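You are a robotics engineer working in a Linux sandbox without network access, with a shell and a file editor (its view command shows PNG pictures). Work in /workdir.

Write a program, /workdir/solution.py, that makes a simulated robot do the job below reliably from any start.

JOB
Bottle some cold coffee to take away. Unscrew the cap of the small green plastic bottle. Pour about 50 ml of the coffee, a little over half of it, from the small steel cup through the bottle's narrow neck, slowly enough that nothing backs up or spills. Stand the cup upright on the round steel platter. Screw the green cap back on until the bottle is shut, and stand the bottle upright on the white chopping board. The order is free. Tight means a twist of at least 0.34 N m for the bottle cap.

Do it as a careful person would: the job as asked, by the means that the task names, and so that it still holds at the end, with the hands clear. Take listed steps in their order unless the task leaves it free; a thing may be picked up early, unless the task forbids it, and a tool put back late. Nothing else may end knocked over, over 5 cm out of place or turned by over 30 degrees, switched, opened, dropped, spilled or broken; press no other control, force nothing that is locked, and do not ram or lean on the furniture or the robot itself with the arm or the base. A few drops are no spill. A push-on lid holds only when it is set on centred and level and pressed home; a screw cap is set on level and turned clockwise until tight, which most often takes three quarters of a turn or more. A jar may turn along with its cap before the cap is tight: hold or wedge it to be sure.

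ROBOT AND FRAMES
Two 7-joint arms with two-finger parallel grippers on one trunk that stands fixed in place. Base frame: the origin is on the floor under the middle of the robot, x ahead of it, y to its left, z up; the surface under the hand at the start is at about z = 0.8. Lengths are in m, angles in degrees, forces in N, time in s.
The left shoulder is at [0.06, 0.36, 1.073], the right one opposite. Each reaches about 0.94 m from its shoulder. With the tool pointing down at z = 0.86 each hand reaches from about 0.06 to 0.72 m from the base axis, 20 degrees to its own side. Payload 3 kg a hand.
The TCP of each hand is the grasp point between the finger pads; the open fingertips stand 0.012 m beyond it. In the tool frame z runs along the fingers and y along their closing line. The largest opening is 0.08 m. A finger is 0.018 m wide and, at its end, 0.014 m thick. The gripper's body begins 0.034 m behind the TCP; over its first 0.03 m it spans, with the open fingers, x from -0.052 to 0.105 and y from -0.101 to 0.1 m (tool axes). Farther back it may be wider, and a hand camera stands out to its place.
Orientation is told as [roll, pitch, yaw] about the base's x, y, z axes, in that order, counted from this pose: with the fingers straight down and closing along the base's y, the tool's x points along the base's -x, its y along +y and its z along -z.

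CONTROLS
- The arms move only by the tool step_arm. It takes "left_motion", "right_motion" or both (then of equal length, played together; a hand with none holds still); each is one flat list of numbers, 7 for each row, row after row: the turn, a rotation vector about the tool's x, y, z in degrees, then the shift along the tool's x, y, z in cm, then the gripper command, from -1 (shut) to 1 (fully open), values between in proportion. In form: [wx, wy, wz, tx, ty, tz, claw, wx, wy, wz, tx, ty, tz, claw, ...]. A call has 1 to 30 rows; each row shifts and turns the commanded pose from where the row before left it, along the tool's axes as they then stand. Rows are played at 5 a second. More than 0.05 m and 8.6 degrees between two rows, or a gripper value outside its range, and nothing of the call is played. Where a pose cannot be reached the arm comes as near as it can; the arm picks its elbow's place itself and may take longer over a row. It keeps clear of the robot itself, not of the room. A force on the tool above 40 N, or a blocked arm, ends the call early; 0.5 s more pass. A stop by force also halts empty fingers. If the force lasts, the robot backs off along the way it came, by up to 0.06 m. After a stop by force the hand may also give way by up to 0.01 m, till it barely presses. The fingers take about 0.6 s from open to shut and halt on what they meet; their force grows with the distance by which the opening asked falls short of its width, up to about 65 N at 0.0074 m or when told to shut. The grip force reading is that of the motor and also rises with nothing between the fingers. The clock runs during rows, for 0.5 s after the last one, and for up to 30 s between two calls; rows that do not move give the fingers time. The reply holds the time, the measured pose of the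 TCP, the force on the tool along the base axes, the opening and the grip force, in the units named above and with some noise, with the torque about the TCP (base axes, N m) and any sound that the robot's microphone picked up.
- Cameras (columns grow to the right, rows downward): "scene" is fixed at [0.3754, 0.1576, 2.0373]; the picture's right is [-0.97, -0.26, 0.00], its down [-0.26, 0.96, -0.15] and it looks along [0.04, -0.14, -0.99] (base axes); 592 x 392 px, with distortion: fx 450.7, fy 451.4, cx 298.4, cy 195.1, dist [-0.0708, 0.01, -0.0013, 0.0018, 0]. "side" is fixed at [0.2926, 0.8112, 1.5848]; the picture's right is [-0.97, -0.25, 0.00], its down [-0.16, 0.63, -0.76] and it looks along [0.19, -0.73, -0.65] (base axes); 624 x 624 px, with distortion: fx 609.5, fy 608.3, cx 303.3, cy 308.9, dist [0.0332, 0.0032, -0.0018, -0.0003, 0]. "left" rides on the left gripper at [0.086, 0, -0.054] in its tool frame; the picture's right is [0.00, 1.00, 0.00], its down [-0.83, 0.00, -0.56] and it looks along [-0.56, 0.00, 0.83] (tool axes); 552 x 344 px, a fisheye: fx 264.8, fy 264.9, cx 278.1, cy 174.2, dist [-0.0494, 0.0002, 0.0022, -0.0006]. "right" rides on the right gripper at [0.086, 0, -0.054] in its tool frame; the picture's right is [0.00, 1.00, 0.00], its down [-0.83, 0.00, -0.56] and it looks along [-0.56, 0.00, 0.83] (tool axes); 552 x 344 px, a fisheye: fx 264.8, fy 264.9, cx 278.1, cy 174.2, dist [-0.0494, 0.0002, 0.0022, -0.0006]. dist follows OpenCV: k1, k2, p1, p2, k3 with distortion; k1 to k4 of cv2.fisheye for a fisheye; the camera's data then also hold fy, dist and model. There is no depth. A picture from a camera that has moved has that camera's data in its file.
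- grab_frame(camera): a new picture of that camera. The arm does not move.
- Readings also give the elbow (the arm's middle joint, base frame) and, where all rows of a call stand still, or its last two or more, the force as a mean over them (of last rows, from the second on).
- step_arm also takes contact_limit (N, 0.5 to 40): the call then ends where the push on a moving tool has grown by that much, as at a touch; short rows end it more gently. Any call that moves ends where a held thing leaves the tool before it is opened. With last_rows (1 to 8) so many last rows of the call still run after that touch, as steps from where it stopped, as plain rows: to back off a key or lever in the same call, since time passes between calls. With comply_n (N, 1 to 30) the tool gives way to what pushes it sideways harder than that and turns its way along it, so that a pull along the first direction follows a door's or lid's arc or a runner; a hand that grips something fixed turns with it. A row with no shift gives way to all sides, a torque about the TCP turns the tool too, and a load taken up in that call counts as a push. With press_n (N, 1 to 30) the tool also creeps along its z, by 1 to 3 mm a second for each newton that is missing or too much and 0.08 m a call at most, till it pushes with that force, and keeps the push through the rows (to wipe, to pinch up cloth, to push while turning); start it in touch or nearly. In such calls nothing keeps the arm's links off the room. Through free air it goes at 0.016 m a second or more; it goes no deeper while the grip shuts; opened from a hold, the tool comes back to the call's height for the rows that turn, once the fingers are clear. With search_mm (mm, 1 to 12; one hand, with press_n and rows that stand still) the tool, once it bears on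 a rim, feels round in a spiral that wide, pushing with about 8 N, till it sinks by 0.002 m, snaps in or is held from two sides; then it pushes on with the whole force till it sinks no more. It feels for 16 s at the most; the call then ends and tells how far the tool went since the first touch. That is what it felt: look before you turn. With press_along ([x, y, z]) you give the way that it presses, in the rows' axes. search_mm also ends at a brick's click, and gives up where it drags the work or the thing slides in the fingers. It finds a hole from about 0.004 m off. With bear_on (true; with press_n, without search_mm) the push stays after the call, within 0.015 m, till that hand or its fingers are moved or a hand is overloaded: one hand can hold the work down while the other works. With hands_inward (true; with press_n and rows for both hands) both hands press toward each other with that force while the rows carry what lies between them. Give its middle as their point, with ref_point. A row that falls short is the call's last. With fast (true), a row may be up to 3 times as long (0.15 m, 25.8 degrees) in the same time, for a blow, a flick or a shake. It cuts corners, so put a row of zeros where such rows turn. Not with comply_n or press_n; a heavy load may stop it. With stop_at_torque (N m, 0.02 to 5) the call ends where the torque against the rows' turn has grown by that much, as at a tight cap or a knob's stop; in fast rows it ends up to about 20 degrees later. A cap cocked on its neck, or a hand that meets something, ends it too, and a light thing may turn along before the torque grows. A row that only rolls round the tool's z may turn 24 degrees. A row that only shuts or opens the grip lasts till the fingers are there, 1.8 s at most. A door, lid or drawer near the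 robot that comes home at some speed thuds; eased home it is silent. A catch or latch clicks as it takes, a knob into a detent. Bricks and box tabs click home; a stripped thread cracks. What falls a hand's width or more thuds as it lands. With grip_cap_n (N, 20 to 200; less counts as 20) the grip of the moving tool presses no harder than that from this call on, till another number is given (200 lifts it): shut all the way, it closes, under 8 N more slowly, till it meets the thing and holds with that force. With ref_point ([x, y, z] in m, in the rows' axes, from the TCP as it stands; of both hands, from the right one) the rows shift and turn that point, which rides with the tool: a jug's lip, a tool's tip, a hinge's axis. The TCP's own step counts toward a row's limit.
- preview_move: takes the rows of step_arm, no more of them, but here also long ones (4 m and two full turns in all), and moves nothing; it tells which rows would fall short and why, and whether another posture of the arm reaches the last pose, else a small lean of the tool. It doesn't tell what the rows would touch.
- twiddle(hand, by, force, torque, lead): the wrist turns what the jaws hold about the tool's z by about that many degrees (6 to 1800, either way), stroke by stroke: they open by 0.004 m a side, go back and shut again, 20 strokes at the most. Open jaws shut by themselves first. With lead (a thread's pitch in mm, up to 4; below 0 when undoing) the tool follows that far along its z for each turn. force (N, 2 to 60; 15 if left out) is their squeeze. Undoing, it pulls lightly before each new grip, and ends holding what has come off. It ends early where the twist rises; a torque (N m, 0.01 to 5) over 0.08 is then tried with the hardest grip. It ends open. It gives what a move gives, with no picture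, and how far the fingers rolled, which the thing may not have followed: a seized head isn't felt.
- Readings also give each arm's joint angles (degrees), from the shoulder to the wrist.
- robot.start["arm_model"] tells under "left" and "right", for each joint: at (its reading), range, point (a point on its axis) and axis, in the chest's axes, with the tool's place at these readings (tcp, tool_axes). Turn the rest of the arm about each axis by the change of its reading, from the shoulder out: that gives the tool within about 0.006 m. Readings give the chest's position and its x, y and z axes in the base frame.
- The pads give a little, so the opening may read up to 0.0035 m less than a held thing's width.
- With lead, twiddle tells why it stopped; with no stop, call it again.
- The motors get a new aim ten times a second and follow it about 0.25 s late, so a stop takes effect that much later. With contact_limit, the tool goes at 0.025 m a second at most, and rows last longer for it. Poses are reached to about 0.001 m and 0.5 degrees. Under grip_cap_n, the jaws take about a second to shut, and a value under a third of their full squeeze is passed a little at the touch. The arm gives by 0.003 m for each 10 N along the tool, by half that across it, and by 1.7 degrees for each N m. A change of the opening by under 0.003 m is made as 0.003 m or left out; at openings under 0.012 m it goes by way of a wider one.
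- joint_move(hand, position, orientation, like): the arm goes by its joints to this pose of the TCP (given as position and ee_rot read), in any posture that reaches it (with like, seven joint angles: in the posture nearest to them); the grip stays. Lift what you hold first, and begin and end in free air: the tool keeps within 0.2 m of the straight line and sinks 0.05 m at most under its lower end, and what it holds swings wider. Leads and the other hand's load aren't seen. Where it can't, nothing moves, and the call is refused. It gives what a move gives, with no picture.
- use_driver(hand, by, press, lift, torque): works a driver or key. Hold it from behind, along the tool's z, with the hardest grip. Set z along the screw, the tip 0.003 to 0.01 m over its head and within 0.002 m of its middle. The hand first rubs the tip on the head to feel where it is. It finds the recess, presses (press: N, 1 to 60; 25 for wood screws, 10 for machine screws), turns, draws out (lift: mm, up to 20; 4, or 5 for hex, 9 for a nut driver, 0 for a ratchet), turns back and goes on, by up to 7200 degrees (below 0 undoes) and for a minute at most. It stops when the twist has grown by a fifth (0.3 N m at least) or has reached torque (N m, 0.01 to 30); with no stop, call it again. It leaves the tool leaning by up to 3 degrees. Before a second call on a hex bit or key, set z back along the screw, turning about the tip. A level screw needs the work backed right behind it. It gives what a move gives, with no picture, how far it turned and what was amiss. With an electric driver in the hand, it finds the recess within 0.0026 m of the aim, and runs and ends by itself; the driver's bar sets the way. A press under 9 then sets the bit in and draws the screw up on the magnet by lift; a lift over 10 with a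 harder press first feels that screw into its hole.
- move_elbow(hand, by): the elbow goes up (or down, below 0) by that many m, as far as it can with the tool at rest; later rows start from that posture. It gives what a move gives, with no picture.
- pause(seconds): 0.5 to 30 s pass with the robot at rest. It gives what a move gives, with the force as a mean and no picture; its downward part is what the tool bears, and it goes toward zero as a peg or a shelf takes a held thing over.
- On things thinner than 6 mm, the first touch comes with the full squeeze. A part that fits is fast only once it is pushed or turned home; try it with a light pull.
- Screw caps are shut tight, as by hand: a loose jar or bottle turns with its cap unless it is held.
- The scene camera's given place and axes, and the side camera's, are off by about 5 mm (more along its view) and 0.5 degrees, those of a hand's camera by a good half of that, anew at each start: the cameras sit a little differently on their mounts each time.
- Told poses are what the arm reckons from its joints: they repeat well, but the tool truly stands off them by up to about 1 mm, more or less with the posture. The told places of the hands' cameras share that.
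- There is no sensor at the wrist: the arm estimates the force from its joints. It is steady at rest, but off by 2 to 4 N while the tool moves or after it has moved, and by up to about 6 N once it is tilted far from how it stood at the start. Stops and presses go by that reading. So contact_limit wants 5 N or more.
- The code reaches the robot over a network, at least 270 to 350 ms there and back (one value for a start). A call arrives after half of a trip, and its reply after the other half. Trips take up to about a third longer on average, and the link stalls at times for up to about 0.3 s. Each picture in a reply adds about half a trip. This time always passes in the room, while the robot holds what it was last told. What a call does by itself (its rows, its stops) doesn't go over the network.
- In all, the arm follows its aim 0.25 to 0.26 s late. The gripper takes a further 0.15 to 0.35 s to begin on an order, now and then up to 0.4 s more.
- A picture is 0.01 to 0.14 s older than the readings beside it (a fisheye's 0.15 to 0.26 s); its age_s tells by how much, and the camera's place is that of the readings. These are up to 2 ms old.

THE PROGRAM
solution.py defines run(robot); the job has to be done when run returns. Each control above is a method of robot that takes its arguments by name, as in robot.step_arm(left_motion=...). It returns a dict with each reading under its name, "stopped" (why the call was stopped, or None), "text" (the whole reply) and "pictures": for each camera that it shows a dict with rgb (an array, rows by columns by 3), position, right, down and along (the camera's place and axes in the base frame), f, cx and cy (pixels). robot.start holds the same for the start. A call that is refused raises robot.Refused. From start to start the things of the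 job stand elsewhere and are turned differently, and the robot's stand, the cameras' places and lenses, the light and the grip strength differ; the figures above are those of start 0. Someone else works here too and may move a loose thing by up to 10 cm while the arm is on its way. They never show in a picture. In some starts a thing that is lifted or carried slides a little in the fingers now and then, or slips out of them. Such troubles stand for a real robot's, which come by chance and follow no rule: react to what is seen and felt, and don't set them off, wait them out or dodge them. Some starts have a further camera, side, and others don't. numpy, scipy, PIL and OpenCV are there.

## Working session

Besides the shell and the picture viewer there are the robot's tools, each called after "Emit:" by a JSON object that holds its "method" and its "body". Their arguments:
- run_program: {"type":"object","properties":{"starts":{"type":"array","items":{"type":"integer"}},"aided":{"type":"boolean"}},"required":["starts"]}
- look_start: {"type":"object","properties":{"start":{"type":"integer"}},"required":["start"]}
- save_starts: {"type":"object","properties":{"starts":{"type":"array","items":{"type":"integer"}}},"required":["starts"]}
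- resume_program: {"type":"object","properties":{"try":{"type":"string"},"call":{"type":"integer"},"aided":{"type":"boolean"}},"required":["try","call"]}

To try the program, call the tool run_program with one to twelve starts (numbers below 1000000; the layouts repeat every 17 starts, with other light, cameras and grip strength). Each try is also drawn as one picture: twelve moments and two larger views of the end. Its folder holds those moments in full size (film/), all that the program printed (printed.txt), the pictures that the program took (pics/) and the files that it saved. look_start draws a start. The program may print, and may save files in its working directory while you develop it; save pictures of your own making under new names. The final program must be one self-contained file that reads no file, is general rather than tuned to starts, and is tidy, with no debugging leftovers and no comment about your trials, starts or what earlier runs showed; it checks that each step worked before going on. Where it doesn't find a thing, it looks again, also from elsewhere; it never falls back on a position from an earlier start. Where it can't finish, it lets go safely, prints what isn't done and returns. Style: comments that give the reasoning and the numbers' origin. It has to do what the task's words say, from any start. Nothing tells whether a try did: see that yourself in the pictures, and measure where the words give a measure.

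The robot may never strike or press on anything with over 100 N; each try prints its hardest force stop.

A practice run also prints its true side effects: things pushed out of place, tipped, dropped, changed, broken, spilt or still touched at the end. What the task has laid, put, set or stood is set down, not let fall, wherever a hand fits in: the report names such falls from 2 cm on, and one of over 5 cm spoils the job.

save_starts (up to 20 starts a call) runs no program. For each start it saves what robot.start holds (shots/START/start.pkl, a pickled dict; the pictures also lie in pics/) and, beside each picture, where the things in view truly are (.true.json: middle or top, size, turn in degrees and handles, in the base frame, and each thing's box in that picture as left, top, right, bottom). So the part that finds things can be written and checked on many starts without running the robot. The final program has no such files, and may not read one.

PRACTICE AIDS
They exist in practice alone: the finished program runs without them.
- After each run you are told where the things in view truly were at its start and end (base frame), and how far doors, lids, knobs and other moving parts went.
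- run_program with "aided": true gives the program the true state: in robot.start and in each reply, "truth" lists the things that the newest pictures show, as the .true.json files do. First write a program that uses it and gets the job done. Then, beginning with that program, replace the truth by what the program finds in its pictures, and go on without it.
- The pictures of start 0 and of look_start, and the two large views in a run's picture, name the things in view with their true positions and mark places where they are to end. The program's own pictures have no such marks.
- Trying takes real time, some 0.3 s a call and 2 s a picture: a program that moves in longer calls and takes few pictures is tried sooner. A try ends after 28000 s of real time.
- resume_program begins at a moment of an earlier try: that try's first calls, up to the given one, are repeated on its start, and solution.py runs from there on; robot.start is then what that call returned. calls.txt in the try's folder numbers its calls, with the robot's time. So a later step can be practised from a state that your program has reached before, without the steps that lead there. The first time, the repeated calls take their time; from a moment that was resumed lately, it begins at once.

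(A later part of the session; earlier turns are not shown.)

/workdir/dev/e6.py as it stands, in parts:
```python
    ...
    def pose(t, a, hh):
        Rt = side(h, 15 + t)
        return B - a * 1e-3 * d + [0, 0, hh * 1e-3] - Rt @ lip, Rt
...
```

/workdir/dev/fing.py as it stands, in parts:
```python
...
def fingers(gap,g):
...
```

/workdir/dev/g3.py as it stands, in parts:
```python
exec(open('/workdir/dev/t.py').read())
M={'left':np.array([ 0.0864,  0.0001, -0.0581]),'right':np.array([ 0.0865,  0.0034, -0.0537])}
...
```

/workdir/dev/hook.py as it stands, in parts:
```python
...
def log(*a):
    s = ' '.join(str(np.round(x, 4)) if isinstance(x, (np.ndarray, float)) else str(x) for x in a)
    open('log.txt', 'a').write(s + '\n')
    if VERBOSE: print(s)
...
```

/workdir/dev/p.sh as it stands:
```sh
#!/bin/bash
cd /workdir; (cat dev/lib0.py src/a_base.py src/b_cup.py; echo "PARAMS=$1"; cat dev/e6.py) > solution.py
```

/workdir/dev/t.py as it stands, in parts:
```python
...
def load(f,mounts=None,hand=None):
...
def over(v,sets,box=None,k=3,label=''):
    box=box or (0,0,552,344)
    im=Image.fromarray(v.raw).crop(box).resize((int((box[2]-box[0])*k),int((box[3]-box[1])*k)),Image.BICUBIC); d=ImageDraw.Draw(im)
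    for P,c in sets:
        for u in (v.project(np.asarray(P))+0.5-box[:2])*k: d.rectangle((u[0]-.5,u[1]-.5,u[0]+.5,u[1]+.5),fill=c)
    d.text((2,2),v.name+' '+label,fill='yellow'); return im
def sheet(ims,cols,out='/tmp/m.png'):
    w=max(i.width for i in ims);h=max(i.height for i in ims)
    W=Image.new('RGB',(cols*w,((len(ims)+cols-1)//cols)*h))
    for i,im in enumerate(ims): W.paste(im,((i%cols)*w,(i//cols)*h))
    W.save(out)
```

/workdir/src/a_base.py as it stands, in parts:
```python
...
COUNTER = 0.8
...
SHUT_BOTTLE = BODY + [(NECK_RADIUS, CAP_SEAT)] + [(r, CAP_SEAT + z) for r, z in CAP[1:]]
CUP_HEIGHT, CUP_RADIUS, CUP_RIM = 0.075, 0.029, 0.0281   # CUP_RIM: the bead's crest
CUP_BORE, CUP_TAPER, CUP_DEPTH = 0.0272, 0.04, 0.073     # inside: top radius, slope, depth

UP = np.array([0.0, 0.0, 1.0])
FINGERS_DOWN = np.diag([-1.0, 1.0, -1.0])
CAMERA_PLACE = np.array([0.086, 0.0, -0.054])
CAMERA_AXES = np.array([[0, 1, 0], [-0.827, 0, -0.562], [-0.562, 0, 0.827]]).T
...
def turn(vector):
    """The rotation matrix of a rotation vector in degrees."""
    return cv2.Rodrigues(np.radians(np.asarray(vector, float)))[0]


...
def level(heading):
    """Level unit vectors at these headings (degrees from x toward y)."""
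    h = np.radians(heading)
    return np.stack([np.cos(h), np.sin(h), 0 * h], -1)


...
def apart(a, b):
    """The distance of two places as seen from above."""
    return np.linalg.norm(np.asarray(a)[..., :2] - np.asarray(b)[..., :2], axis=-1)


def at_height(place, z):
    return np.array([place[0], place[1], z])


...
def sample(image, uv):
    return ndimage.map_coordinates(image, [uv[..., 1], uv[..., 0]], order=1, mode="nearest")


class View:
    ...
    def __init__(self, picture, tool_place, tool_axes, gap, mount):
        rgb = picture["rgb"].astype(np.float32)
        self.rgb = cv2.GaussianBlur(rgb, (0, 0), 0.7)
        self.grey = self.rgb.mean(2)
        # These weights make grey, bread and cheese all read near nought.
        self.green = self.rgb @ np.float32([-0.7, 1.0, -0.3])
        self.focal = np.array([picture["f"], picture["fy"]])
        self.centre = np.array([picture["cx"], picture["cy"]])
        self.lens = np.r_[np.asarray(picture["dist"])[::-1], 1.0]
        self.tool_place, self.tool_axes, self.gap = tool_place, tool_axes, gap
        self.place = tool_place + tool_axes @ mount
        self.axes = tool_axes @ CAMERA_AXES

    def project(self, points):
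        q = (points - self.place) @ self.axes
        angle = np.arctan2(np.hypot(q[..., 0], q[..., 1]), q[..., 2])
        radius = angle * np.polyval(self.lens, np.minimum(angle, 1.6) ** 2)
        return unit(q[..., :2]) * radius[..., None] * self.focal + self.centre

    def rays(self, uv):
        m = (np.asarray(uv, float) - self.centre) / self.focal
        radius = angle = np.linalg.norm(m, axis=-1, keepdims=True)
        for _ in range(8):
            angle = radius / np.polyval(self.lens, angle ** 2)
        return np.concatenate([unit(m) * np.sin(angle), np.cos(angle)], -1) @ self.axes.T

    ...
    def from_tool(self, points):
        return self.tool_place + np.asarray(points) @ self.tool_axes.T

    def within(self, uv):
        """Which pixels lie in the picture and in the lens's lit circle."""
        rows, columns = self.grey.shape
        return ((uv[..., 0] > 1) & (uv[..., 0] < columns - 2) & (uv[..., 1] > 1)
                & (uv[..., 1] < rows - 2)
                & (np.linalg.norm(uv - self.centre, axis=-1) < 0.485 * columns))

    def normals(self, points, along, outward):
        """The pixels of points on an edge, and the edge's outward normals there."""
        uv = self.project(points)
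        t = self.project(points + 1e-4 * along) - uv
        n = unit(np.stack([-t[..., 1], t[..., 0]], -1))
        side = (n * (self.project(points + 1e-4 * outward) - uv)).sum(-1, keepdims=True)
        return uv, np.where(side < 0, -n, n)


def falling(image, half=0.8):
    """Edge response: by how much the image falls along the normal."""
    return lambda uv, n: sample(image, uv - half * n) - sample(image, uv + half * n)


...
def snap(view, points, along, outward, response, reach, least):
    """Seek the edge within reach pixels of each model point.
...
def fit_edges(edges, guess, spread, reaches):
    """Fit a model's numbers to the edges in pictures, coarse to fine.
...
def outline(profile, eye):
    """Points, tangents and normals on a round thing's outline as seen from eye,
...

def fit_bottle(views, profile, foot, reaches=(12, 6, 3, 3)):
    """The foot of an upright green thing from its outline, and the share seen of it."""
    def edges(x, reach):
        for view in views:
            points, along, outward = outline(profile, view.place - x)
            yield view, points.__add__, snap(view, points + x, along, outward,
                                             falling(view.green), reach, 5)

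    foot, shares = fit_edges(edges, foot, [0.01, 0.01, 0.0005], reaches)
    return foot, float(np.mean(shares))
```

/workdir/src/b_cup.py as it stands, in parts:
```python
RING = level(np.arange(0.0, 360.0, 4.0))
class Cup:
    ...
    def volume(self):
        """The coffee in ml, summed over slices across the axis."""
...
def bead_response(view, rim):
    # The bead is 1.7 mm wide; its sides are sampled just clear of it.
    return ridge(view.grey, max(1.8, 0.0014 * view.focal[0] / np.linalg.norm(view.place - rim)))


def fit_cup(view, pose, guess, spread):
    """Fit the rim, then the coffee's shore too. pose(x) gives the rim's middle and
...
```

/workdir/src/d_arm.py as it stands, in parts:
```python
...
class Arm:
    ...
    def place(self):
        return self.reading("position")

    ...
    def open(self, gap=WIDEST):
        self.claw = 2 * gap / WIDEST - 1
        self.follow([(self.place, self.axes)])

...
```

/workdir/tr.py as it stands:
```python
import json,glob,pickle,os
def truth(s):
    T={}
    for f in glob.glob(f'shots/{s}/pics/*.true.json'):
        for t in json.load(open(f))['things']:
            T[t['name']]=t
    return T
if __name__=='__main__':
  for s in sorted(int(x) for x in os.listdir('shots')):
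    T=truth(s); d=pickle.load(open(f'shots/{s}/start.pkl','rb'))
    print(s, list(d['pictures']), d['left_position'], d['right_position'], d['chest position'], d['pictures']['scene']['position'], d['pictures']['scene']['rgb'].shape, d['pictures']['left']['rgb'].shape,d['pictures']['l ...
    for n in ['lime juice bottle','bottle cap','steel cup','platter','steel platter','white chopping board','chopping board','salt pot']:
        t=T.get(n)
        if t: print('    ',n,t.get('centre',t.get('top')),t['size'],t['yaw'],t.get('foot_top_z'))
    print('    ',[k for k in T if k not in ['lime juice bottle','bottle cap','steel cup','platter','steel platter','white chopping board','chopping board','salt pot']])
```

View /tmp/m.png

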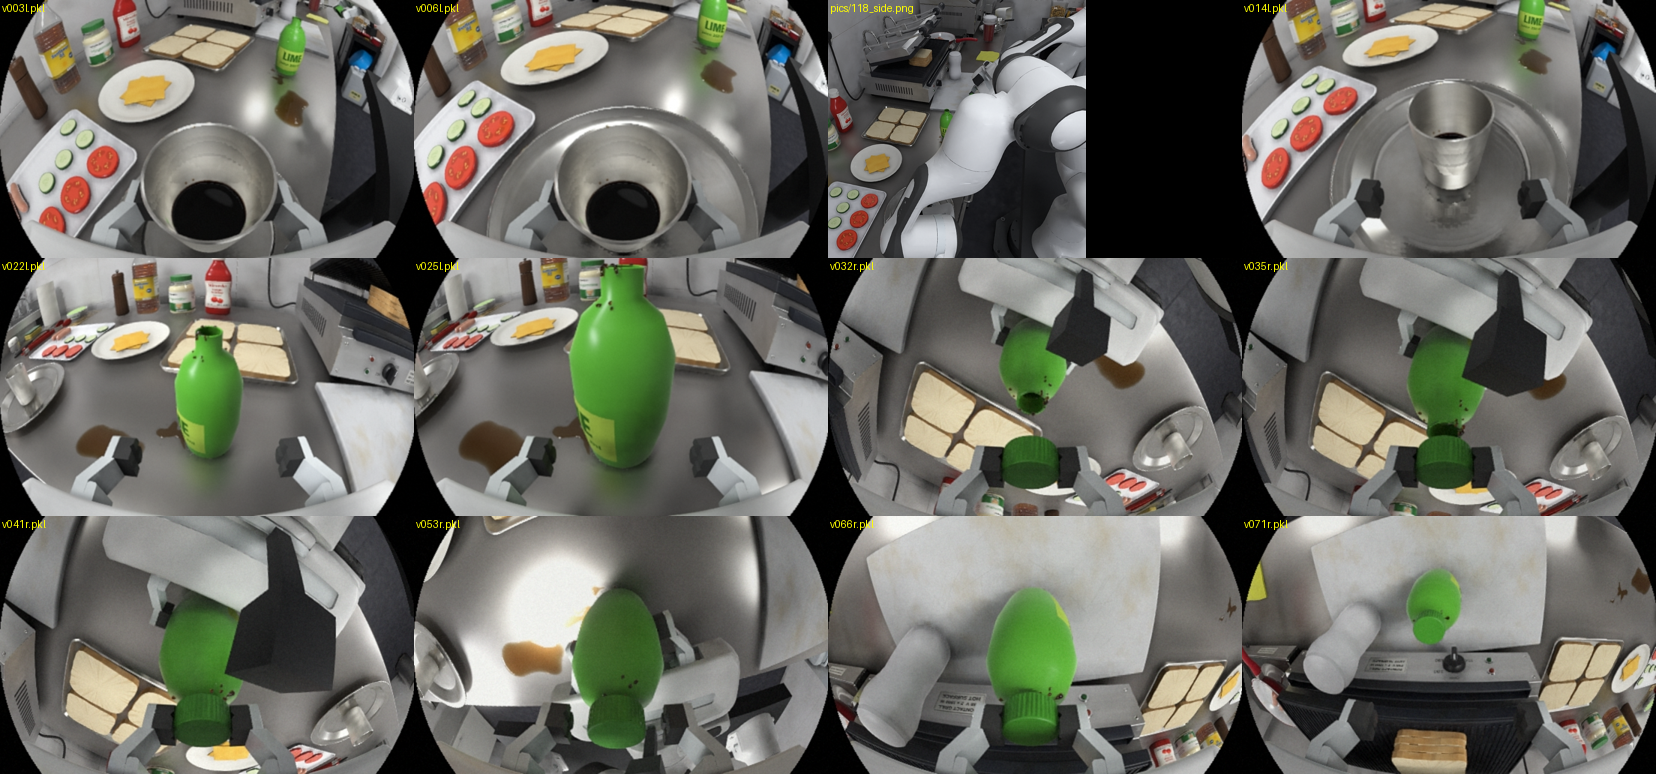

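```bash
cd /workdir; python - <<'EOF'
s=open('src/a_base.py').read()
s=s.replace('''        self.axes = tool_axes @ CAMERA_AXES

''','''        self.axes = tool_axes @ CAMERA_AXES
        # The hand's body fills the picture's lowest seventh; then come the fingers.
        self.hidden = np.zeros(self.grey.shape, np.float32)
        self.hidden[len(rgb) * 6 // 7:] = 1
        for side in (-1, 1):
            self.cover(self.from_tool([[x, side * (gap / 2 + y), z] for x in (-0.012, 0.012)
                                       for y, z in FINGER]))

    def cover(self, points):
        """Mark what lies behind the thing with these corners as unseen."""
        hull = cv2.convexHull(self.project(points).round().astype(np.int32))
        cv2.fillConvexPoly(self.hidden, hull, 1)

''')
s=s.replace('''    def normals(self, points''','''    def shows(self, uv):
        return self.within(uv) & (sample(self.hidden, uv) == 0)

    def read(self, image, points, unseen):
        """The image's values at points of the room; unseen where they don't show."""
        uv = self.project(points)
        return np.where(self.shows(uv), sample(image, uv), unseen)

    def normals(self, points''')
s=s.replace('''CAMERA_PLACE = ''','''# A finger's side view: (outward from its pad, along the tool).
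FINGER = [(-0.001, 0.014), (0.016, 0.014), (0.03, -0.02), (0.03, -0.04), (0.004, -0.04)]
CAMERA_PLACE = ''',1)
s=s[:s.index('def fit_bottle')]+'''def fit_green(view, profile, pose, guess, spread, reaches=(10, 5, 3, 3)):
    """Fit a round green thing's outline. pose(x) gives its foot and its axes.
    Returns x and the share seen of the outline, hidden parts left aside."""
    def edges(x, reach):
        foot, axes = pose(x)
        parts = outline(profile, (view.place - foot) @ axes)
        shown = view.shows(view.project(foot + parts[0] @ axes.T))
        points, along, outward = (part[shown] for part in parts)

        def placed(y):
            foot, axes = pose(y)
            return foot + points @ axes.T

        yield view, placed, snap(view, placed(x), along @ axes.T, outward @ axes.T,
                                 falling(view.green), reach, 5)

    x, (share,) = fit_edges(edges, guess, spread, reaches)
    return x, share


def upright(place):
    return place, np.eye(3)


def solid(profile, scale=1.0):
    """Points all round a round thing, its radii scaled."""
    return np.vstack([scale * r * level(np.arange(0, 360, 30)) + z * UP for r, z in profile])
'''
open('src/a_base.py','w').write(s)
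EOF
cat > src/c_find.py <<'EOF'


# ------------------------------------------------------------------- finding
# The part of the counter that the hands reach, as a map.
CELL = 0.004
MAP = np.moveaxis(np.mgrid[0.14:0.8:CELL, -0.9:0.96:CELL, 0:1][..., 0], 0, -1)
SPOTS = MAP.reshape(-1, 3)


def find_green(view, profile, floor):
    """The foot of a green thing of this shape that stands at the height floor, or None."""
    # The plastic reads over 0.7, its label 0.4, the cloth and reflections under 0.35.
    green = np.clip((view.green / (view.grey + 20) - 0.2) / 0.4, 0, 1)
    height = profile[-1][1]
    inside = solid([(r, np.clip(z, 0.003, height - 0.003)) for r, z in profile[1:-1]], 0.85)
    spots = SPOTS + floor * UP
    spots = spots[view.read(green, spots + 0.6 * height * UP, 0) > 0.7]
    filled = view.read(green, spots[:, None] + inside, 0.6).mean(1)
    for _ in range(3):
        if not len(spots) or filled.max() < 0.65:
            break
        spot = spots[filled.argmax()]
        foot, share = fit_green(view, profile, upright, spot, [0.01, 0.01, 0.0005])
        if share > 0.6:
            return foot
        filled[apart(spots, spot) < 0.03] = 0
    return None


def find_cup(view):
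    """The cup on the counter, or None: a dark pool with light steel all round it."""
    light = np.log(view.grey + 20)
    spots = SPOTS + (COUNTER + CUP_HEIGHT) * UP
    # Coffee some 30 mm down shows on the near side of the opening.
    sight = view.place - spots
    lean = 0.015 * sight * [1, 1, 0] / sight[:, 2:]
    size = CUP_BORE - np.linalg.norm(lean, axis=1)
    likely = (size > 0.004) & (view.read(view.grey, spots + lean, 255) < 70)
    spots, lean, size = spots[likely], lean[likely], size[likely, None, None]
    pool = view.read(light, (spots + lean)[:, None] + 0.6 * size * RING[::15], 6)
    around = np.maximum(view.read(light, spots[:, None] + CUP_RIM * RING[::9], 0),
                        view.read(light, spots[:, None] + 1.2 * CUP_RIM * RING[::9], 0))
    contrast = np.sort(around, 1)[:, :4].mean(1) - pool.mean(1)
    for _ in range(4):
        if not len(spots) or contrast.max() < 0.5:
            break
        spot = spots[contrast.argmax()]
        near = spot + np.mgrid[-12:13, -12:13, 0:1].reshape(3, -1).T * 0.001
        cup, _, shares = fit_cup(view, upright, best_rim(view, near, np.eye(3)),
                                 [0.003, 0.003, 0.0005])
        if shares[0] > 0.4 and shares[1] > 0.6:
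            return cup
        contrast[apart(spots, spot) < 0.02] = 0
    return None


def best_rim(view, rims, axes):
    """That one of many places for the cup's rim where its bright bead shows best."""
    out = RING[::2] @ axes.T
    n = view.normals(rims.mean(0) + CUP_RIM * out, np.cross(axes[:, 2], out), out)[1]
    bead = bead_response(view, rims.mean(0))(view.project(rims[:, None] + CUP_RIM * out), n)
    return rims[np.clip(bead, -5, 20).mean(1).argmax()]


def slopes(view, z):
    """The picture laid on the map at height z: its slopes as complex numbers, which
    all clear edges bring near to length 1, so that glare weighs no more than they."""
    uv = view.project(MAP + z * UP)
    along_x, along_y = np.gradient(cv2.GaussianBlur(np.log(sample(view.grey, uv) + 20), (0, 0), 0.6))
    slope = (along_x + 1j * along_y) * ndimage.binary_erosion(view.shows(uv), iterations=2)
    return slope / np.hypot(abs(slope), 0.05)


def match(field, points, weights):
    """At each cell of the map, the mean of field times weights at points around it."""
    cells = np.round(points[:, :2] / CELL).astype(int)
    size = abs(cells).max()
    kernel = np.zeros((2 * size + 1,) * 2, complex)
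    np.add.at(kernel, tuple((cells + size).T), weights / len(points))
    return sum(cv2.filter2D(np.float32(part(field)), -1, np.float32(part(kernel)),
                            borderType=cv2.BORDER_CONSTANT) for part in (np.real, np.imag))


def find_platter(views):
    """The middle of the platter's floor, or None: circles within circles, and unlike
    the plate of cheese no colour inside."""
    rings = np.vstack([r * RING for r in np.arange(0.068, PLATTER_RADIUS + 0.002, 0.002)])
    outward = np.exp(2j * np.arctan2(rings[:, 1], rings[:, 0]))
    roundness = seen = colour = 0
    for view in views:
        plane = MAP + (COUNTER + 0.015) * UP
        roundness += match(slopes(view, COUNTER + 0.015) ** 2, rings, outward)
        seen += match(view.shows(view.project(plane)), rings, 1.0)
        tint = np.ptp(view.rgb, axis=2) / (view.grey + 20)
        colour += match(view.read(tint, plane, 0) > 0.3, 0.5 * rings, 1.0) / len(views)
    score = roundness / (seen + 0.3) - colour
    return SPOTS[score.argmax()] + PLATTER_FLOOR * UP if score.max() > 0.2 else None


def find_board(views):
    """The middle of the board's top and its axes, or None: an oblong of the board's
    size that is lighter than what lies around it."""
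    field = sum(slopes(view, BOARD_TOP) for view in views) / len(views)
    field = ndimage.gaussian_filter(field, 0.8)
    run = np.linspace(-1, 1, 80)
    sides = np.vstack([np.c_[0 * run + s, run] for s in (-1, 1)]
                      + [np.c_[run, 0 * run + s] for s in (-1, 1)]) * BOARD_HALF
    inward = np.repeat([1, -1, 1j, -1j], len(run))
    yaws = np.arange(-90, 90, 2.0)
    scores = np.array([match(field, sides @ turn(yaw * UP)[:2, :2].T,
                             inward * np.exp(1j * np.radians(yaw))).ravel() for yaw in yaws])
    yaw, spot = np.unravel_index(scores.argmax(), scores.shape)
    return (SPOTS[spot] + BOARD_TOP * UP, turn(yaws[yaw] * UP)) if scores.max() > 0.3 else None


def find_pot(views, board):
    """The foot of the salt pot on the board, or None. It is white on white, so any
    edge counts that runs along its outline."""
    middle, axes = board
    spots = SPOTS[(abs((SPOTS - middle) @ axes)[:, :2] < BOARD_HALF).all(1)] + BOARD_TOP * UP
    score = np.zeros(len(spots))
    for view in views:
        edge = falling(np.log(view.grey + 20), 2.0)
        # The outline changes little from one spot to the next; one serves a 4 cm square.
        squares = np.round(spots[:, :2] / 0.04) @ [1, 1000]
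        for square in np.unique(squares):
            here = spots[squares == square]
            points, along, outward = (part[::3] for part in outline(POT, view.place - here.mean(0)))
            n = view.normals(points + here.mean(0), along, outward)[1]
            uv = view.project(here[:, None] + points)
            across = abs(edge(uv, n)) - abs(edge(uv, n[:, ::-1] * [1, -1]))
            score[squares == square] += (np.clip(across / 0.08, -1, 1) * view.shows(uv)).mean(1)
    return spots[score.argmax()] if score.max() > 0.4 * len(views) else None
EOF
python - <<'EOF'
s=open('/workdir/src/a_base.py').read()
s=s.replace('''
UP = np.array''','''PLATTER_RADIUS, PLATTER_FLOOR, PLATTER_RIM = 0.115, COUNTER + 0.004, COUNTER + 0.023
BOARD_HALF, BOARD_TOP = np.array([0.13, 0.2]), COUNTER + 0.014
POT_RADIUS = 0.038
POT = [(0, 0), (0.036, 0), (POT_RADIUS, 0.12), (0.033, 0.15), (0, 0.156)]

UP = np.array''',1)
open('/workdir/src/a_base.py','w').write(s)
EOF
cat > dev/f1.py <<'EOF'
import re,sys
sys.path.insert(0,'/workdir/dev')
import t
from t import *
from tr import truth
src=open('/workdir/src/c_find.py').read()
src=re.sub(r'\n    return (.*) if (scores?)\.max\(\)',r'\n    S.append(round(float(\2.max()),2))\n    return \1 if \2.max()',src)
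src=src.replace('        if share > 0.6','        S.append((round(float(filled.max()),2),round(share,2)))\n        if share > 0.6').replace('        if shares[0] >','        S.append((round(float(contrast.max()),1),*np.round(shares,2).tolist()))\n        if shares[0] >')
S=t.S=[]; exec(src,t.__dict__)
def err(p,q): 
    r=None if p is None else ((np.array(p)[:2]-q[:2])*1000).round().astype(int).tolist(); s=list(S); S.clear(); return f'{r}{s}'.replace(' ','')
if __name__=='__main__':
  for d in sorted(glob.glob('/workdir/runs/020_*')):
    s=int(d.split('start')[1]); T=truth(s); V={n:load(f'{d}/v0{n}.pkl') for n in ('03l','08l','10r','05r')}
    for v in V.values(): T.update(v.truth)
    c=lambda n: np.array(T[n]['centre'])
    t0=time.time()
    print(s,'B',*[err(t.find_green(V[n],SHUT_BOTTLE,COUNTER),c('lime juice bottle')) for n in ('08l','10r')],end=' '); t1=time.time()
    cups=[]
    for n in ('03l','08l'):
        k=t.find_cup(V[n]); print('C',err(k and k.rim,c('steel cup')),k and round(k.volume()),end=' ')
    t2=time.time()
    print('P',*[err(t.find_platter([V[n]]),c('steel platter')) for n in ('03l','08l','05r')],end=' '); t3=time.time()
    for vs in ([V['10r'],V['05r']],[V['05r']]):
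        b=t.find_board(vs); print('Bd',err(b and b[0],c('chopping board')),'pot',err(t.find_pot(vs,b),c('salt pot')),end=' ')
    b=t.find_board([V['03l']]); print(err(b and b[0],c('chopping board')))
  print(np.diff([t0,t1,t2,t3,time.time()]))
EOF
python dev/f1.py
```

```text
1 B [-2,-2][(0.94,0.86)] [-2,-1][(0.91,0.74)] C [-3,1][(1.3,0.51,0.97)] 91 C [-3,0][(1.2,0.78,1.0)] 95 P [-6,-3][0.27] [-2,-11][0.22] None[0.16] Bd [-6,1][0.58] pot [-5,-2][1.44] Bd [-2,-3][0.55] pot [-5,2][0.78] [-26,361][0.4]
13 B [-1,-1][(0.97,0.74)] [-2,-1][(0.77,0.81)] C [-2,0][(1.4,0.77,1.0)] 91 C [-4,-2][(1.2,0.78,1.0)] 91 Traceback (most recent call last):
  File "/workdir/dev/f1.py", line 23, in <module>
    print('P',*[err(t.find_platter([V[n]]),c('steel platter')) for n in ('03l','08l','05r')],end=' '); t3=time.time()
                                           ~^^^^^^^^^^^^^^^^^
  File "/workdir/dev/f1.py", line 16, in <lambda>
    c=lambda n: np.array(T[n]['centre'])
                         ~^^^
KeyError: 'steel platter'
```

```bash
cd /workdir; sed -i "s/c=lambda n: np.array(T\[n\]\['centre'\])/c=lambda n: np.array(T['platter']['top'] if n=='steel platter' else T[n]['centre'] if n in T else T['salt pot cap']['centre'] if n=='salt pot' else T['white chopping board']['top'])/" dev/f1.py; python dev/f1.py; python - <<'EOF'
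import sys
sys.path.insert(0,'/workdir/dev')
from t import *
from tr import truth
ims=[]
for d in sorted(glob.glob('/workdir/runs/020_*'))[:6]:
    s=int(d.split('start')[1]); T=truth(s); v=load(d+'/v003l.pkl'); P=np.array(T['platter']['top'])
    u=v.project(P).astype(int); 
    ims.append(over(v,[(at_height(P,z)+r*RING[::3],c) for r,z,c in ((.115,.823,'red'),(.095,.82,'yellow'),(.07,.804,'cyan'))],(u[0]-80,u[1]-80,u[0]+80,u[1]+80),1.7))
for d in sorted(glob.glob('/workdir/runs/020_*'))[:6]:
    s=int(d.split('start')[1]); T=truth(s); v=load(d+'/v010r.pkl' if s not in(2,6,9) else d+'/v005r.pkl'); T.update(load(d+'/v005r.pkl').truth); P=at_height(T['salt pot cap']['centre'],.814)
    u=v.project(P+[0,0,.08]).astype(int)
    ims.append(over(v,[(P+outline(POT,v.place-P)[0][::3],'red')],(u[0]-60,u[1]-60,u[0]+60,u[1]+60),2.25))
print(T['salt pot']['size'],T['salt pot cap']['size'])
sheet(ims,6)
EOF
```

```text
1 B [-2,-2][(0.94,0.86)] [-2,-1][(0.91,0.74)] C [-3,1][(1.3,0.51,0.97)] 91 C [-3,0][(1.2,0.78,1.0)] 95 P [-6,-3][0.27] [-2,-11][0.22] None[0.16] Bd [-6,1][0.58] pot [-5,-2][1.44] Bd [-2,-3][0.55] pot [-5,2][0.78] [-26,361][0.4]
13 B [-1,-1][(0.97,0.74)] [-2,-1][(0.77,0.81)] C [-2,0][(1.4,0.77,1.0)] 91 C [-4,-2][(1.2,0.78,1.0)] 91 P [-8,-9][0.27] [-8,-21][0.23] None[0.16] Bd [-6,1][0.71] pot [-3,1][1.58] Bd [-6,1][0.62] pot [-3,1][0.9] [2,5][0.47]
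2 B [0,1][(0.9,0.84)] [-1,0][(0.9,0.83)] C [-1,3][(1.5,0.79,1.0)] 92 C [-3,1][(1.2,0.62,1.0)] 96 P [-1,-6][0.26] [-5,-10][0.24] None[0.13] Bd [-4,2][0.61] pot [0,3][1.59] Bd [-16,-122][0.52] pot [-96,-349][0.58] [-28,366][0.42]
3 B [-1,0][(0.87,0.87)] [1,-1][(0.93,0.83)] C None[(1.4,0.3,0.94),(0.7,0.13,0.63)] None C [-3,2][(1.5,0.78,1.0)] 92 P [-12,4][0.24] [-8,-4][0.29] [0,-52][0.24] Bd [-1,-38][0.81] pot [3,-20][1.49] Bd [-1,-38][0.8] pot [7,-20][0.77] [-5,502][0.42]
4 B [-2,-1][(0.83,0.84)] [-3,0][(0.73,0.81)] C [-2,3][(1.3,0.67,0.98)] 95 C None[(1.3,0.36,0.71),(0.6,0.26,0.34)] None P [4,0][0.42] [0,-12][0.23] [380,-688][0.21] Bd [-3,0][0.68] pot [1,-8][1.39] Bd [1,-4][0.63] pot [1,0][0.77] [1,436][0.51]
5 B [-1,0][(0.9,0.82)] [2,4][(0.69,0.83)] C [-1,3][(1.6,0.8,1.0)] 91 C [-2,1][(1.3,0.83,1.0)] 96 P [4,0][0.32] [0,-4][0.29] [348,-568][0.24] Bd [-3,-34][0.69] pot [-3,-4][1.54] Bd [1,-38][0.65] pot [1,0][0.8] [5,402][0.54]
6 B [-1,1][(0.98,0.82)] [1,-2][(0.85,0.85)] C [-4,3][(1.4,0.74,0.92)] 91 C [-3,1][(1.1,0.6,1.0)] 93 P [-4,-6][0.23] [0,-14][0.23] None[0.18] Bd [0,-4][0.72] pot [0,0][1.36] Bd [0,-4][0.82] pot [0,4][0.62] [-8,8][0.72]
9 B [-1,-2][(0.97,0.84)] [-1,-3][(0.85,0.82)] C [-3,0][(1.3,0.67,1.0)] 92 C [-2,0][(1.5,0.76,1.0)] 92 P None[0.19] [-2,-12][0.2] None[0.19] Bd [-4,-2][0.66] pot [-3,-1][1.52] Bd [-8,-70][0.52] pot [-3,-1][0.68] [0,6][0.45]
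[0.0955 0.2961 0.2279 2.8098]
[0.077, 0.077, 0.146] [0.067, 0.067, 0.01]
```

View /tmp/m.png

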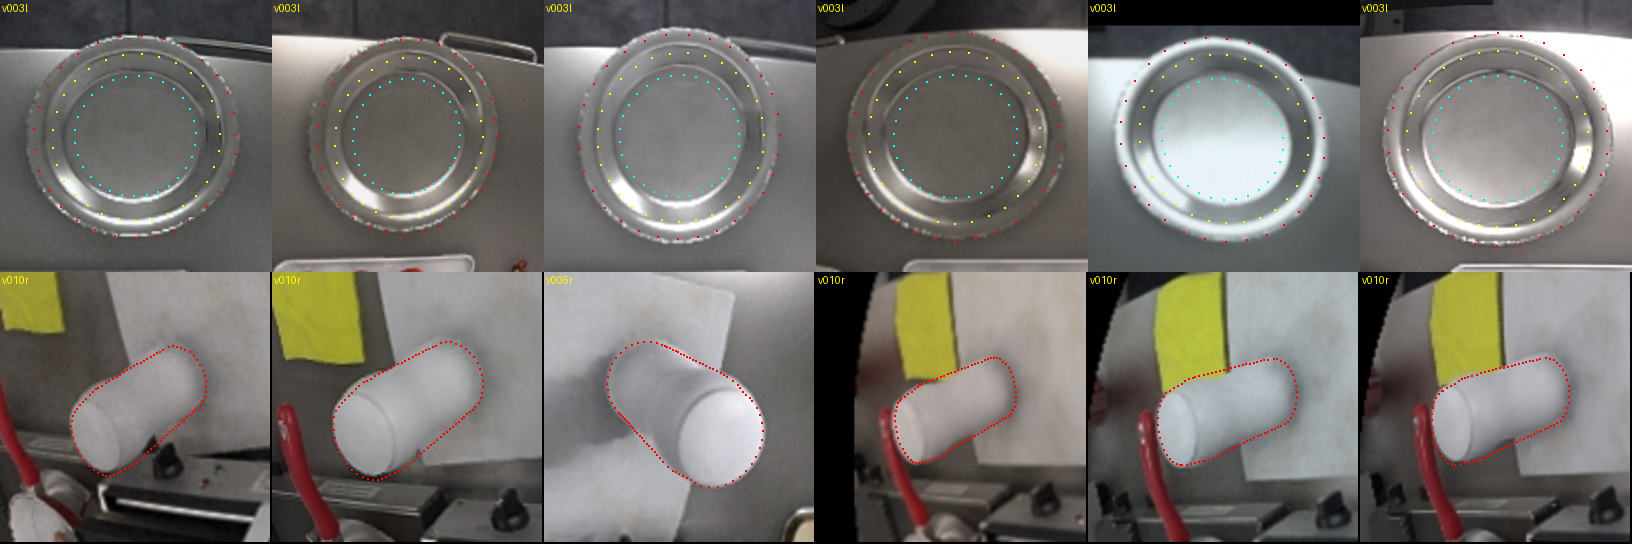

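```bash
cd /workdir; python - <<'EOF'
s=open('src/c_find.py').read()
a=s.index('def slopes'); b=s.index('def match'); c=s.index('def find_platter'); d=s.index('def find_pot')
s=s[:a]+'''def laid_flat(view, z):
    """The picture laid on the map at height z: where it shows (not too flatly), its
    log brightness there, and the slopes of that as complex numbers."""
    plane = MAP + z * UP
    uv = view.project(plane)
    seen = ndimage.binary_erosion(view.shows(uv), iterations=2)
    seen &= apart(plane, view.place) < 1.8 * (view.place[2] - z)
    light = np.log(sample(view.grey, uv) + 20)
    along_x, along_y = np.gradient(light)
    return seen, light, (along_x + 1j * along_y) * seen


'''+s[b:c]+'''def find_platter(view):
    """The middle of the platter's floor, or None: circles within circles, and unlike
    the plate of cheese no colour inside."""
    z = (PLATTER_FLOOR + 2 * PLATTER_RIM) / 3
    seen, _, slope = laid_flat(view, z)
    # Squaring a slope keeps its line and drops its sign: steel shines light or dark.
    grain = (ndimage.gaussian_filter(slope ** 2, 1.0)
             / (ndimage.gaussian_filter(abs(slope) ** 2, 1.0) + 0.02 ** 2))
    rings = np.vstack([r * RING for r in np.arange(0.07, PLATTER_RADIUS + CELL, CELL)])
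    roundness = match(grain, rings, np.exp(2j * np.arctan2(rings[:, 1], rings[:, 0])))
    coloured = view.read(np.ptp(view.rgb, axis=2) / (view.grey + 20), MAP + z * UP, 0) > 0.3
    score = roundness / (match(seen, rings, 1.0) + 0.15) - match(coloured, 0.5 * rings, 1.0)
    return SPOTS[score.argmax()] + PLATTER_FLOOR * UP if score.max() > 0.42 else None


def find_board(views):
    """The middle of the board's top and its axes, or None: an oblong of the board's
    size that is lighter than the counter in each view, as glare is not."""
    edges, white, shown = 0, True, False
    for view in views:
        seen, light, slope = laid_flat(view, BOARD_TOP)
        edges += ndimage.gaussian_filter(slope / np.hypot(abs(slope), 0.04), 0.8) / len(views)
        white &= ~seen | (light > np.median(light[seen & (light > np.log(90))]) + 0.08)
        shown |= seen
    white &= shown
    run = np.linspace(-1, 1, 80)
    sides = np.vstack([np.c_[0 * run + s, run] for s in (-1, 1)]
                      + [np.c_[run, 0 * run + s] for s in (-1, 1)]) * BOARD_HALF
    inward = np.repeat([1, -1, 1j, -1j], len(run))
    face = np.mgrid[-1:1:30j, -1:1:40j].reshape(2, -1).T * BOARD_HALF

    def score(yaw):
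        axes = turn(yaw * UP)[:2, :2]
        return (match(edges, sides @ axes.T, inward * np.exp(1j * np.radians(yaw)))
                + match(white, face @ axes.T, 1.0)).ravel()

    yaws = np.arange(-90, 90, 3.0)
    scores = np.array([score(yaw) for yaw in yaws])
    yaw, spot = np.unravel_index(scores.argmax(), scores.shape)
    return (SPOTS[spot] + BOARD_TOP * UP, turn(yaws[yaw] * UP)) if scores.max() > 1.05 else None


'''+s[d:]
s=s.replace('contrast.max() < 0.5','contrast.max() < 0.75').replace('shares[0] > 0.4 and','shares[0] > 0.25 and')
open('src/c_find.py','w').write(s)
s=open('src/a_base.py').read().replace('PLATTER_RIM = 0.115','PLATTER_RIM = 0.118'); open('src/a_base.py','w').write(s)
s=open('dev/f1.py').read().replace('find_platter([V[n]])','find_platter(V[n])')
a=s.index("    print(s,'B'"); b=s.index("    t2=time")
s=s[:a]+"    t1=0; print(s,end=' ')\n"+s[b:]
s+='''
  for n in ('003l','006l','014l','022l','019l'): print(n,err(t.find_platter(load(f'/workdir/runs/021_start0/v{n}.pkl')),np.array([.507,.396])))
'''
open('dev/f1.py','w').write(s)
EOF
python dev/f1.py
```

```text
1 P [-2,-3][0.6] [-2,-11][0.52] None[0.4] Bd [-2,1][1.36] pot [-5,-2][1.44] Bd [-2,-3][1.47] pot [-5,2][0.78] None[0.85]
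13 P [-4,-9][0.6] [-8,-17][0.5] None[0.41] Bd [-6,1][1.55] pot [-3,1][1.58] Bd [-6,1][1.51] pot [-3,1][0.9] None[0.85]
2 P [-1,-2][0.61] [-5,-10][0.54] None[0.25] Bd [-4,2][1.37] pot [0,3][1.59] Bd [-16,-122][1.36] pot [-96,-349][0.58] None[0.98]
3 P [-8,0][0.58] [-4,-4][0.62] [0,-44][0.5] Bd [-1,-38][1.66] pot [3,-20][1.49] Bd [-1,-42][1.72] pot [7,-20][0.77] None[0.94]
4 P [4,0][0.73] [0,-12][0.52] [380,-700][0.45] Bd [1,0][1.53] pot [1,-8][1.39] Bd [-3,-4][1.47] pot [1,0][0.77] [149,1060][1.13]
5 P [0,-4][0.63] [0,-4][0.64] [16,-36][0.52] Bd [-3,-34][1.54] pot [-3,-4][1.54] Bd [-3,-38][1.56] pot [1,0][0.8] [5,402][1.1]
6 P [-4,-2][0.56] [0,-10][0.53] None[0.4] Bd [0,-4][1.53] pot [0,0][1.36] Bd [0,-4][1.63] pot [0,4][0.62] [-4,8][1.32]
9 P [-10,-4][0.49] [-6,-12][0.54] [-14,-36][0.48] Bd [-4,-2][1.49] pot [-3,-1][1.52] Bd [-8,-70][1.36] pot [-3,-1][0.68] None[0.96]
[-1.7981e+09  1.7981e+09  1.9544e-01  3.5730e+00]
003l None[0.35]
006l [9,-12][0.53]
014l None[0.31]
022l [-15,-68][0.55]
019l None[0.39]
```

```bash
cd /workdir; python - <<'EOF'
s=open('src/c_find.py').read()
c=s.index('def find_platter'); d=s.index('    run = np.linspace(-1, 1, 80)')
s=s[:c]+'''def coloured(view, z):
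    return view.read(np.ptp(view.rgb, axis=2) / (view.grey + 20), MAP + z * UP, 0) > 0.3


def within_shove(last_seen):
    """The spots that a thing may be at; all, if it hasn't been seen yet."""
    return True if last_seen is None else apart(SPOTS, last_seen) < SHOVE


def find_platter(view, last_seen=None):
    """The middle of the platter's floor, or None: circles within circles, and unlike
    the plate of cheese no colour inside."""
    roundness = shown = 0
    for inner, outer, z in PLATTER_BANDS:
        seen, _, slope = laid_flat(view, z)
        # Squaring a slope keeps its line and drops its sign: steel shines light or dark.
        grain = (ndimage.gaussian_filter(slope ** 2, 1.0)
                 / (ndimage.gaussian_filter(abs(slope) ** 2, 1.0) + 0.02 ** 2))
        rings = np.vstack([r * RING for r in np.linspace(inner, outer, 5)])
        roundness += match(grain, rings, np.exp(2j * np.arctan2(rings[:, 1], rings[:, 0])))
        shown += match(seen, rings, 1.0)
    score = roundness / (shown + 0.45) - match(coloured(view, PLATTER_FLOOR), 0.04 * RING, 1.0)
    score = score.ravel() * within_shove(last_seen)
    return SPOTS[score.argmax()] + PLATTER_FLOOR * UP if score.max() > 0.42 else None


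def find_board(views, last_seen=None):
    """The middle of the board's top and its axes, or None: an oblong of the board's
    size that is lighter than the counter in each view, as glare is not."""
    edges, white, shown = 0, True, False
    for view in views:
        seen, light, slope = laid_flat(view, BOARD_TOP)
        edges += ndimage.gaussian_filter(slope / np.hypot(abs(slope), 0.04), 0.8) / len(views)
        # Of what is not near black, the darkest third is counter.
        counter = np.percentile(light[seen & (light > np.log(90))], 35)
        white &= ~seen | (light > counter + 0.15) & ~coloured(view, BOARD_TOP)
        shown |= seen
    white &= shown
'''+s[d:]
s=s.replace("scores = np.array([score(yaw) for yaw in yaws])","scores = np.array([score(yaw) for yaw in yaws]) * within_shove(last_seen)")
s=s.replace("SPOTS = MAP.reshape(-1, 3)\n","SPOTS = MAP.reshape(-1, 3)\nSHOVE = 0.125    # someone may move a thing by 0.1 m; the rest allows for error\n")
open('src/c_find.py','w').write(s)
s=open('src/a_base.py').read().replace('BOARD_HALF, B','''PLATTER_BANDS = [(0.068, 0.082, COUNTER + 0.006), (0.084, 0.1, COUNTER + 0.016),
                 (0.102, 0.12, COUNTER + 0.022)]         # radius from, to; height
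BOARD_HALF, B''',1); open('src/a_base.py','w').write(s)
s=open('dev/f1.py').read()
s+='''
  for n in ('066r','071r'):
    b=t.find_board([load(f'/workdir/runs/021_start0/v{n}.pkl')],[.5,-.35]); print(n,err(b and b[0],np.array([.558,-.394])))
'''
open('dev/f1.py','w').write(s)
EOF
python dev/f1.py
```

```text
1 P [2,-3][0.59] [2,-3][0.54] [10,-67][0.44] Bd [-2,1][1.39] pot [-5,-2][1.44] Bd [-2,-3][1.48] pot [-5,2][0.78] None[0.85]
13 P [-4,-5][0.6] [-4,-9][0.54] None[0.41] Bd [-6,1][1.56] pot [-3,1][1.58] Bd [-6,1][1.51] pot [-3,1][0.9] None[0.84]
2 P [-1,-2][0.61] [-1,-2][0.56] None[0.29] Bd [-4,2][1.4] pot [0,3][1.59] Bd [-16,-122][1.39] pot [-96,-349][0.58] None[1.0]
3 P [-4,0][0.58] [-4,0][0.61] [0,-36][0.52] Bd [-1,-38][1.7] pot [3,-20][1.49] Bd [-1,-42][1.74] pot [7,-20][0.77] None[0.87]
4 P [0,0][0.73] [-4,-4][0.54] [384,-704][0.45] Bd [-3,0][1.6] pot [1,-8][1.39] Bd [-3,-4][1.54] pot [1,0][0.77] [149,1060][1.12]
5 P [4,-4][0.63] [0,0][0.63] [16,-12][0.52] Bd [-3,-34][1.56] pot [-3,-4][1.54] Bd [-3,-38][1.6] pot [1,0][0.8] [5,402][1.12]
6 P [0,2][0.55] [0,-2][0.55] None[0.39] Bd [0,-4][1.57] pot [0,0][1.36] Bd [0,-4][1.68] pot [0,4][0.62] [-4,8][1.32]
9 P [-2,-4][0.51] [-2,-4][0.54] [-10,-24][0.5] Bd [-4,-2][1.5] pot [-3,-1][1.52] Bd [-8,-70][1.38] pot [-3,-1][0.68] None[0.97]
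[-1.7981e+09  1.7981e+09  4.2117e-01  3.5334e+00]
003l None[0.42]
006l [13,0][0.42]
014l None[0.24]
022l [-7,-60][0.62]
019l None[0.4]
066r None[0.94]
071r [-22,-2][1.08]
```

```bash
cd /workdir; python - <<'EOF'
s=open('src/c_find.py').read()
c=s.index('    roundness = shown = 0'); d=s.index('        rings = np.vstack([r * RING for r in np.linspace')
s=s[:c]+'''    # Squaring a slope keeps its line and drops its sign: steel shines light or dark.
    by_row, by_column = np.gradient(np.log(view.grey + 20))
    slope = by_column + 1j * by_row
    blur = view.focal[0] * CELL / (view.place[2] - COUNTER)
    grain = np.sqrt(ndimage.gaussian_filter(slope ** 2, blur)
                    / (ndimage.gaussian_filter(abs(slope) ** 2, blur) + 0.005 ** 2))
    roundness = shown = 0
    for inner, outer, z in PLATTER_BANDS:
        uv, seen = laid_flat(view, z)
        line = sample(grain, uv)
        by_x, by_y = (d[..., 0] * line.real + d[..., 1] * line.imag
                      for d in np.gradient(uv, axis=(0, 1)))
        lines = abs(line) ** 2 * np.exp(2j * np.arctan2(by_y, by_x)) * seen
'''+s[d:]
s=s.replace('match(grain, rings','match(lines, rings')
a=s.index('def laid_flat'); b=s.index('def match')
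s=s[:a]+'''def laid_flat(view, z):
    """The pixels of the map at height z, and which of them show, and not too flatly."""
    plane = MAP + z * UP
    uv = view.project(plane)
    seen = ndimage.binary_erosion(view.shows(uv), iterations=2)
    return uv, seen & (apart(plane, view.place) < 1.8 * (view.place[2] - z))


'''+s[b:]
s=s.replace('''        seen, light, slope = laid_flat(view, BOARD_TOP)
''','''        uv, seen = laid_flat(view, BOARD_TOP)
        light = np.log(sample(view.grey, uv) + 20)
        by_x, by_y = np.gradient(light)
        slope = (by_x + 1j * by_y) * seen
''')
open('src/c_find.py','w').write(s)
s=open('dev/f1.py').read()
a=s.index("    for vs in"); b=s.index("  print(np.diff")
s=s[:a]+"    print()\n"+s[b:]
a=s.index("  for n in ('003l'")
s=s[:a]+'''  for n in ('003l','006l','014l','022l','019l'):
    v=load(f'/workdir/runs/021_start0/v{n}.pkl')
    if n<'01': v.cover(v.from_tool([.027,0,-.0026])+solid([(.031,0),(.031,-.075)]))
    if n=='014l': v.cover([.508,.395,.879]+solid([(.031,0),(.031,-.075)]))
    print(n,err(t.find_platter(v),np.array([.507,.396])),err(t.find_platter(v,[.507,.396]),np.array([.507,.396])))
'''
open('dev/f1.py','w').write(s)
EOF
python dev/f1.py
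```

```text
1 P [2,-3][0.69] [2,-7][0.66] [10,-95][0.57] 
13 P [0,-5][0.69] [-4,-9][0.64] [356,-1373][0.43] 
2 P [3,-2][0.71] [-1,-2][0.67] None[0.4] 
3 P [-4,0][0.69] [-4,0][0.71] [4,-28][0.56] 
4 P [0,0][0.77] [0,-4][0.64] None[0.41] 
5 P [0,0][0.73] [0,0][0.74] [16,-32][0.52] 
6 P [0,2][0.66] [0,-2][0.66] [12,-1206][0.46] 
9 P [-2,0][0.64] [2,-4][0.67] [-2,-12][0.5] 
[-1.7981e+09  1.7981e+09  4.4613e-01  6.9141e-06]
003l None[0.41] None[0.14]
006l [9,-12][0.53] [9,-12][0.53]
014l [5,-4][0.55] [5,-4][0.55]
022l [-11,-72][0.56] [-11,-72][0.56]
019l [1,-20][0.5] [1,-20][0.5]
```

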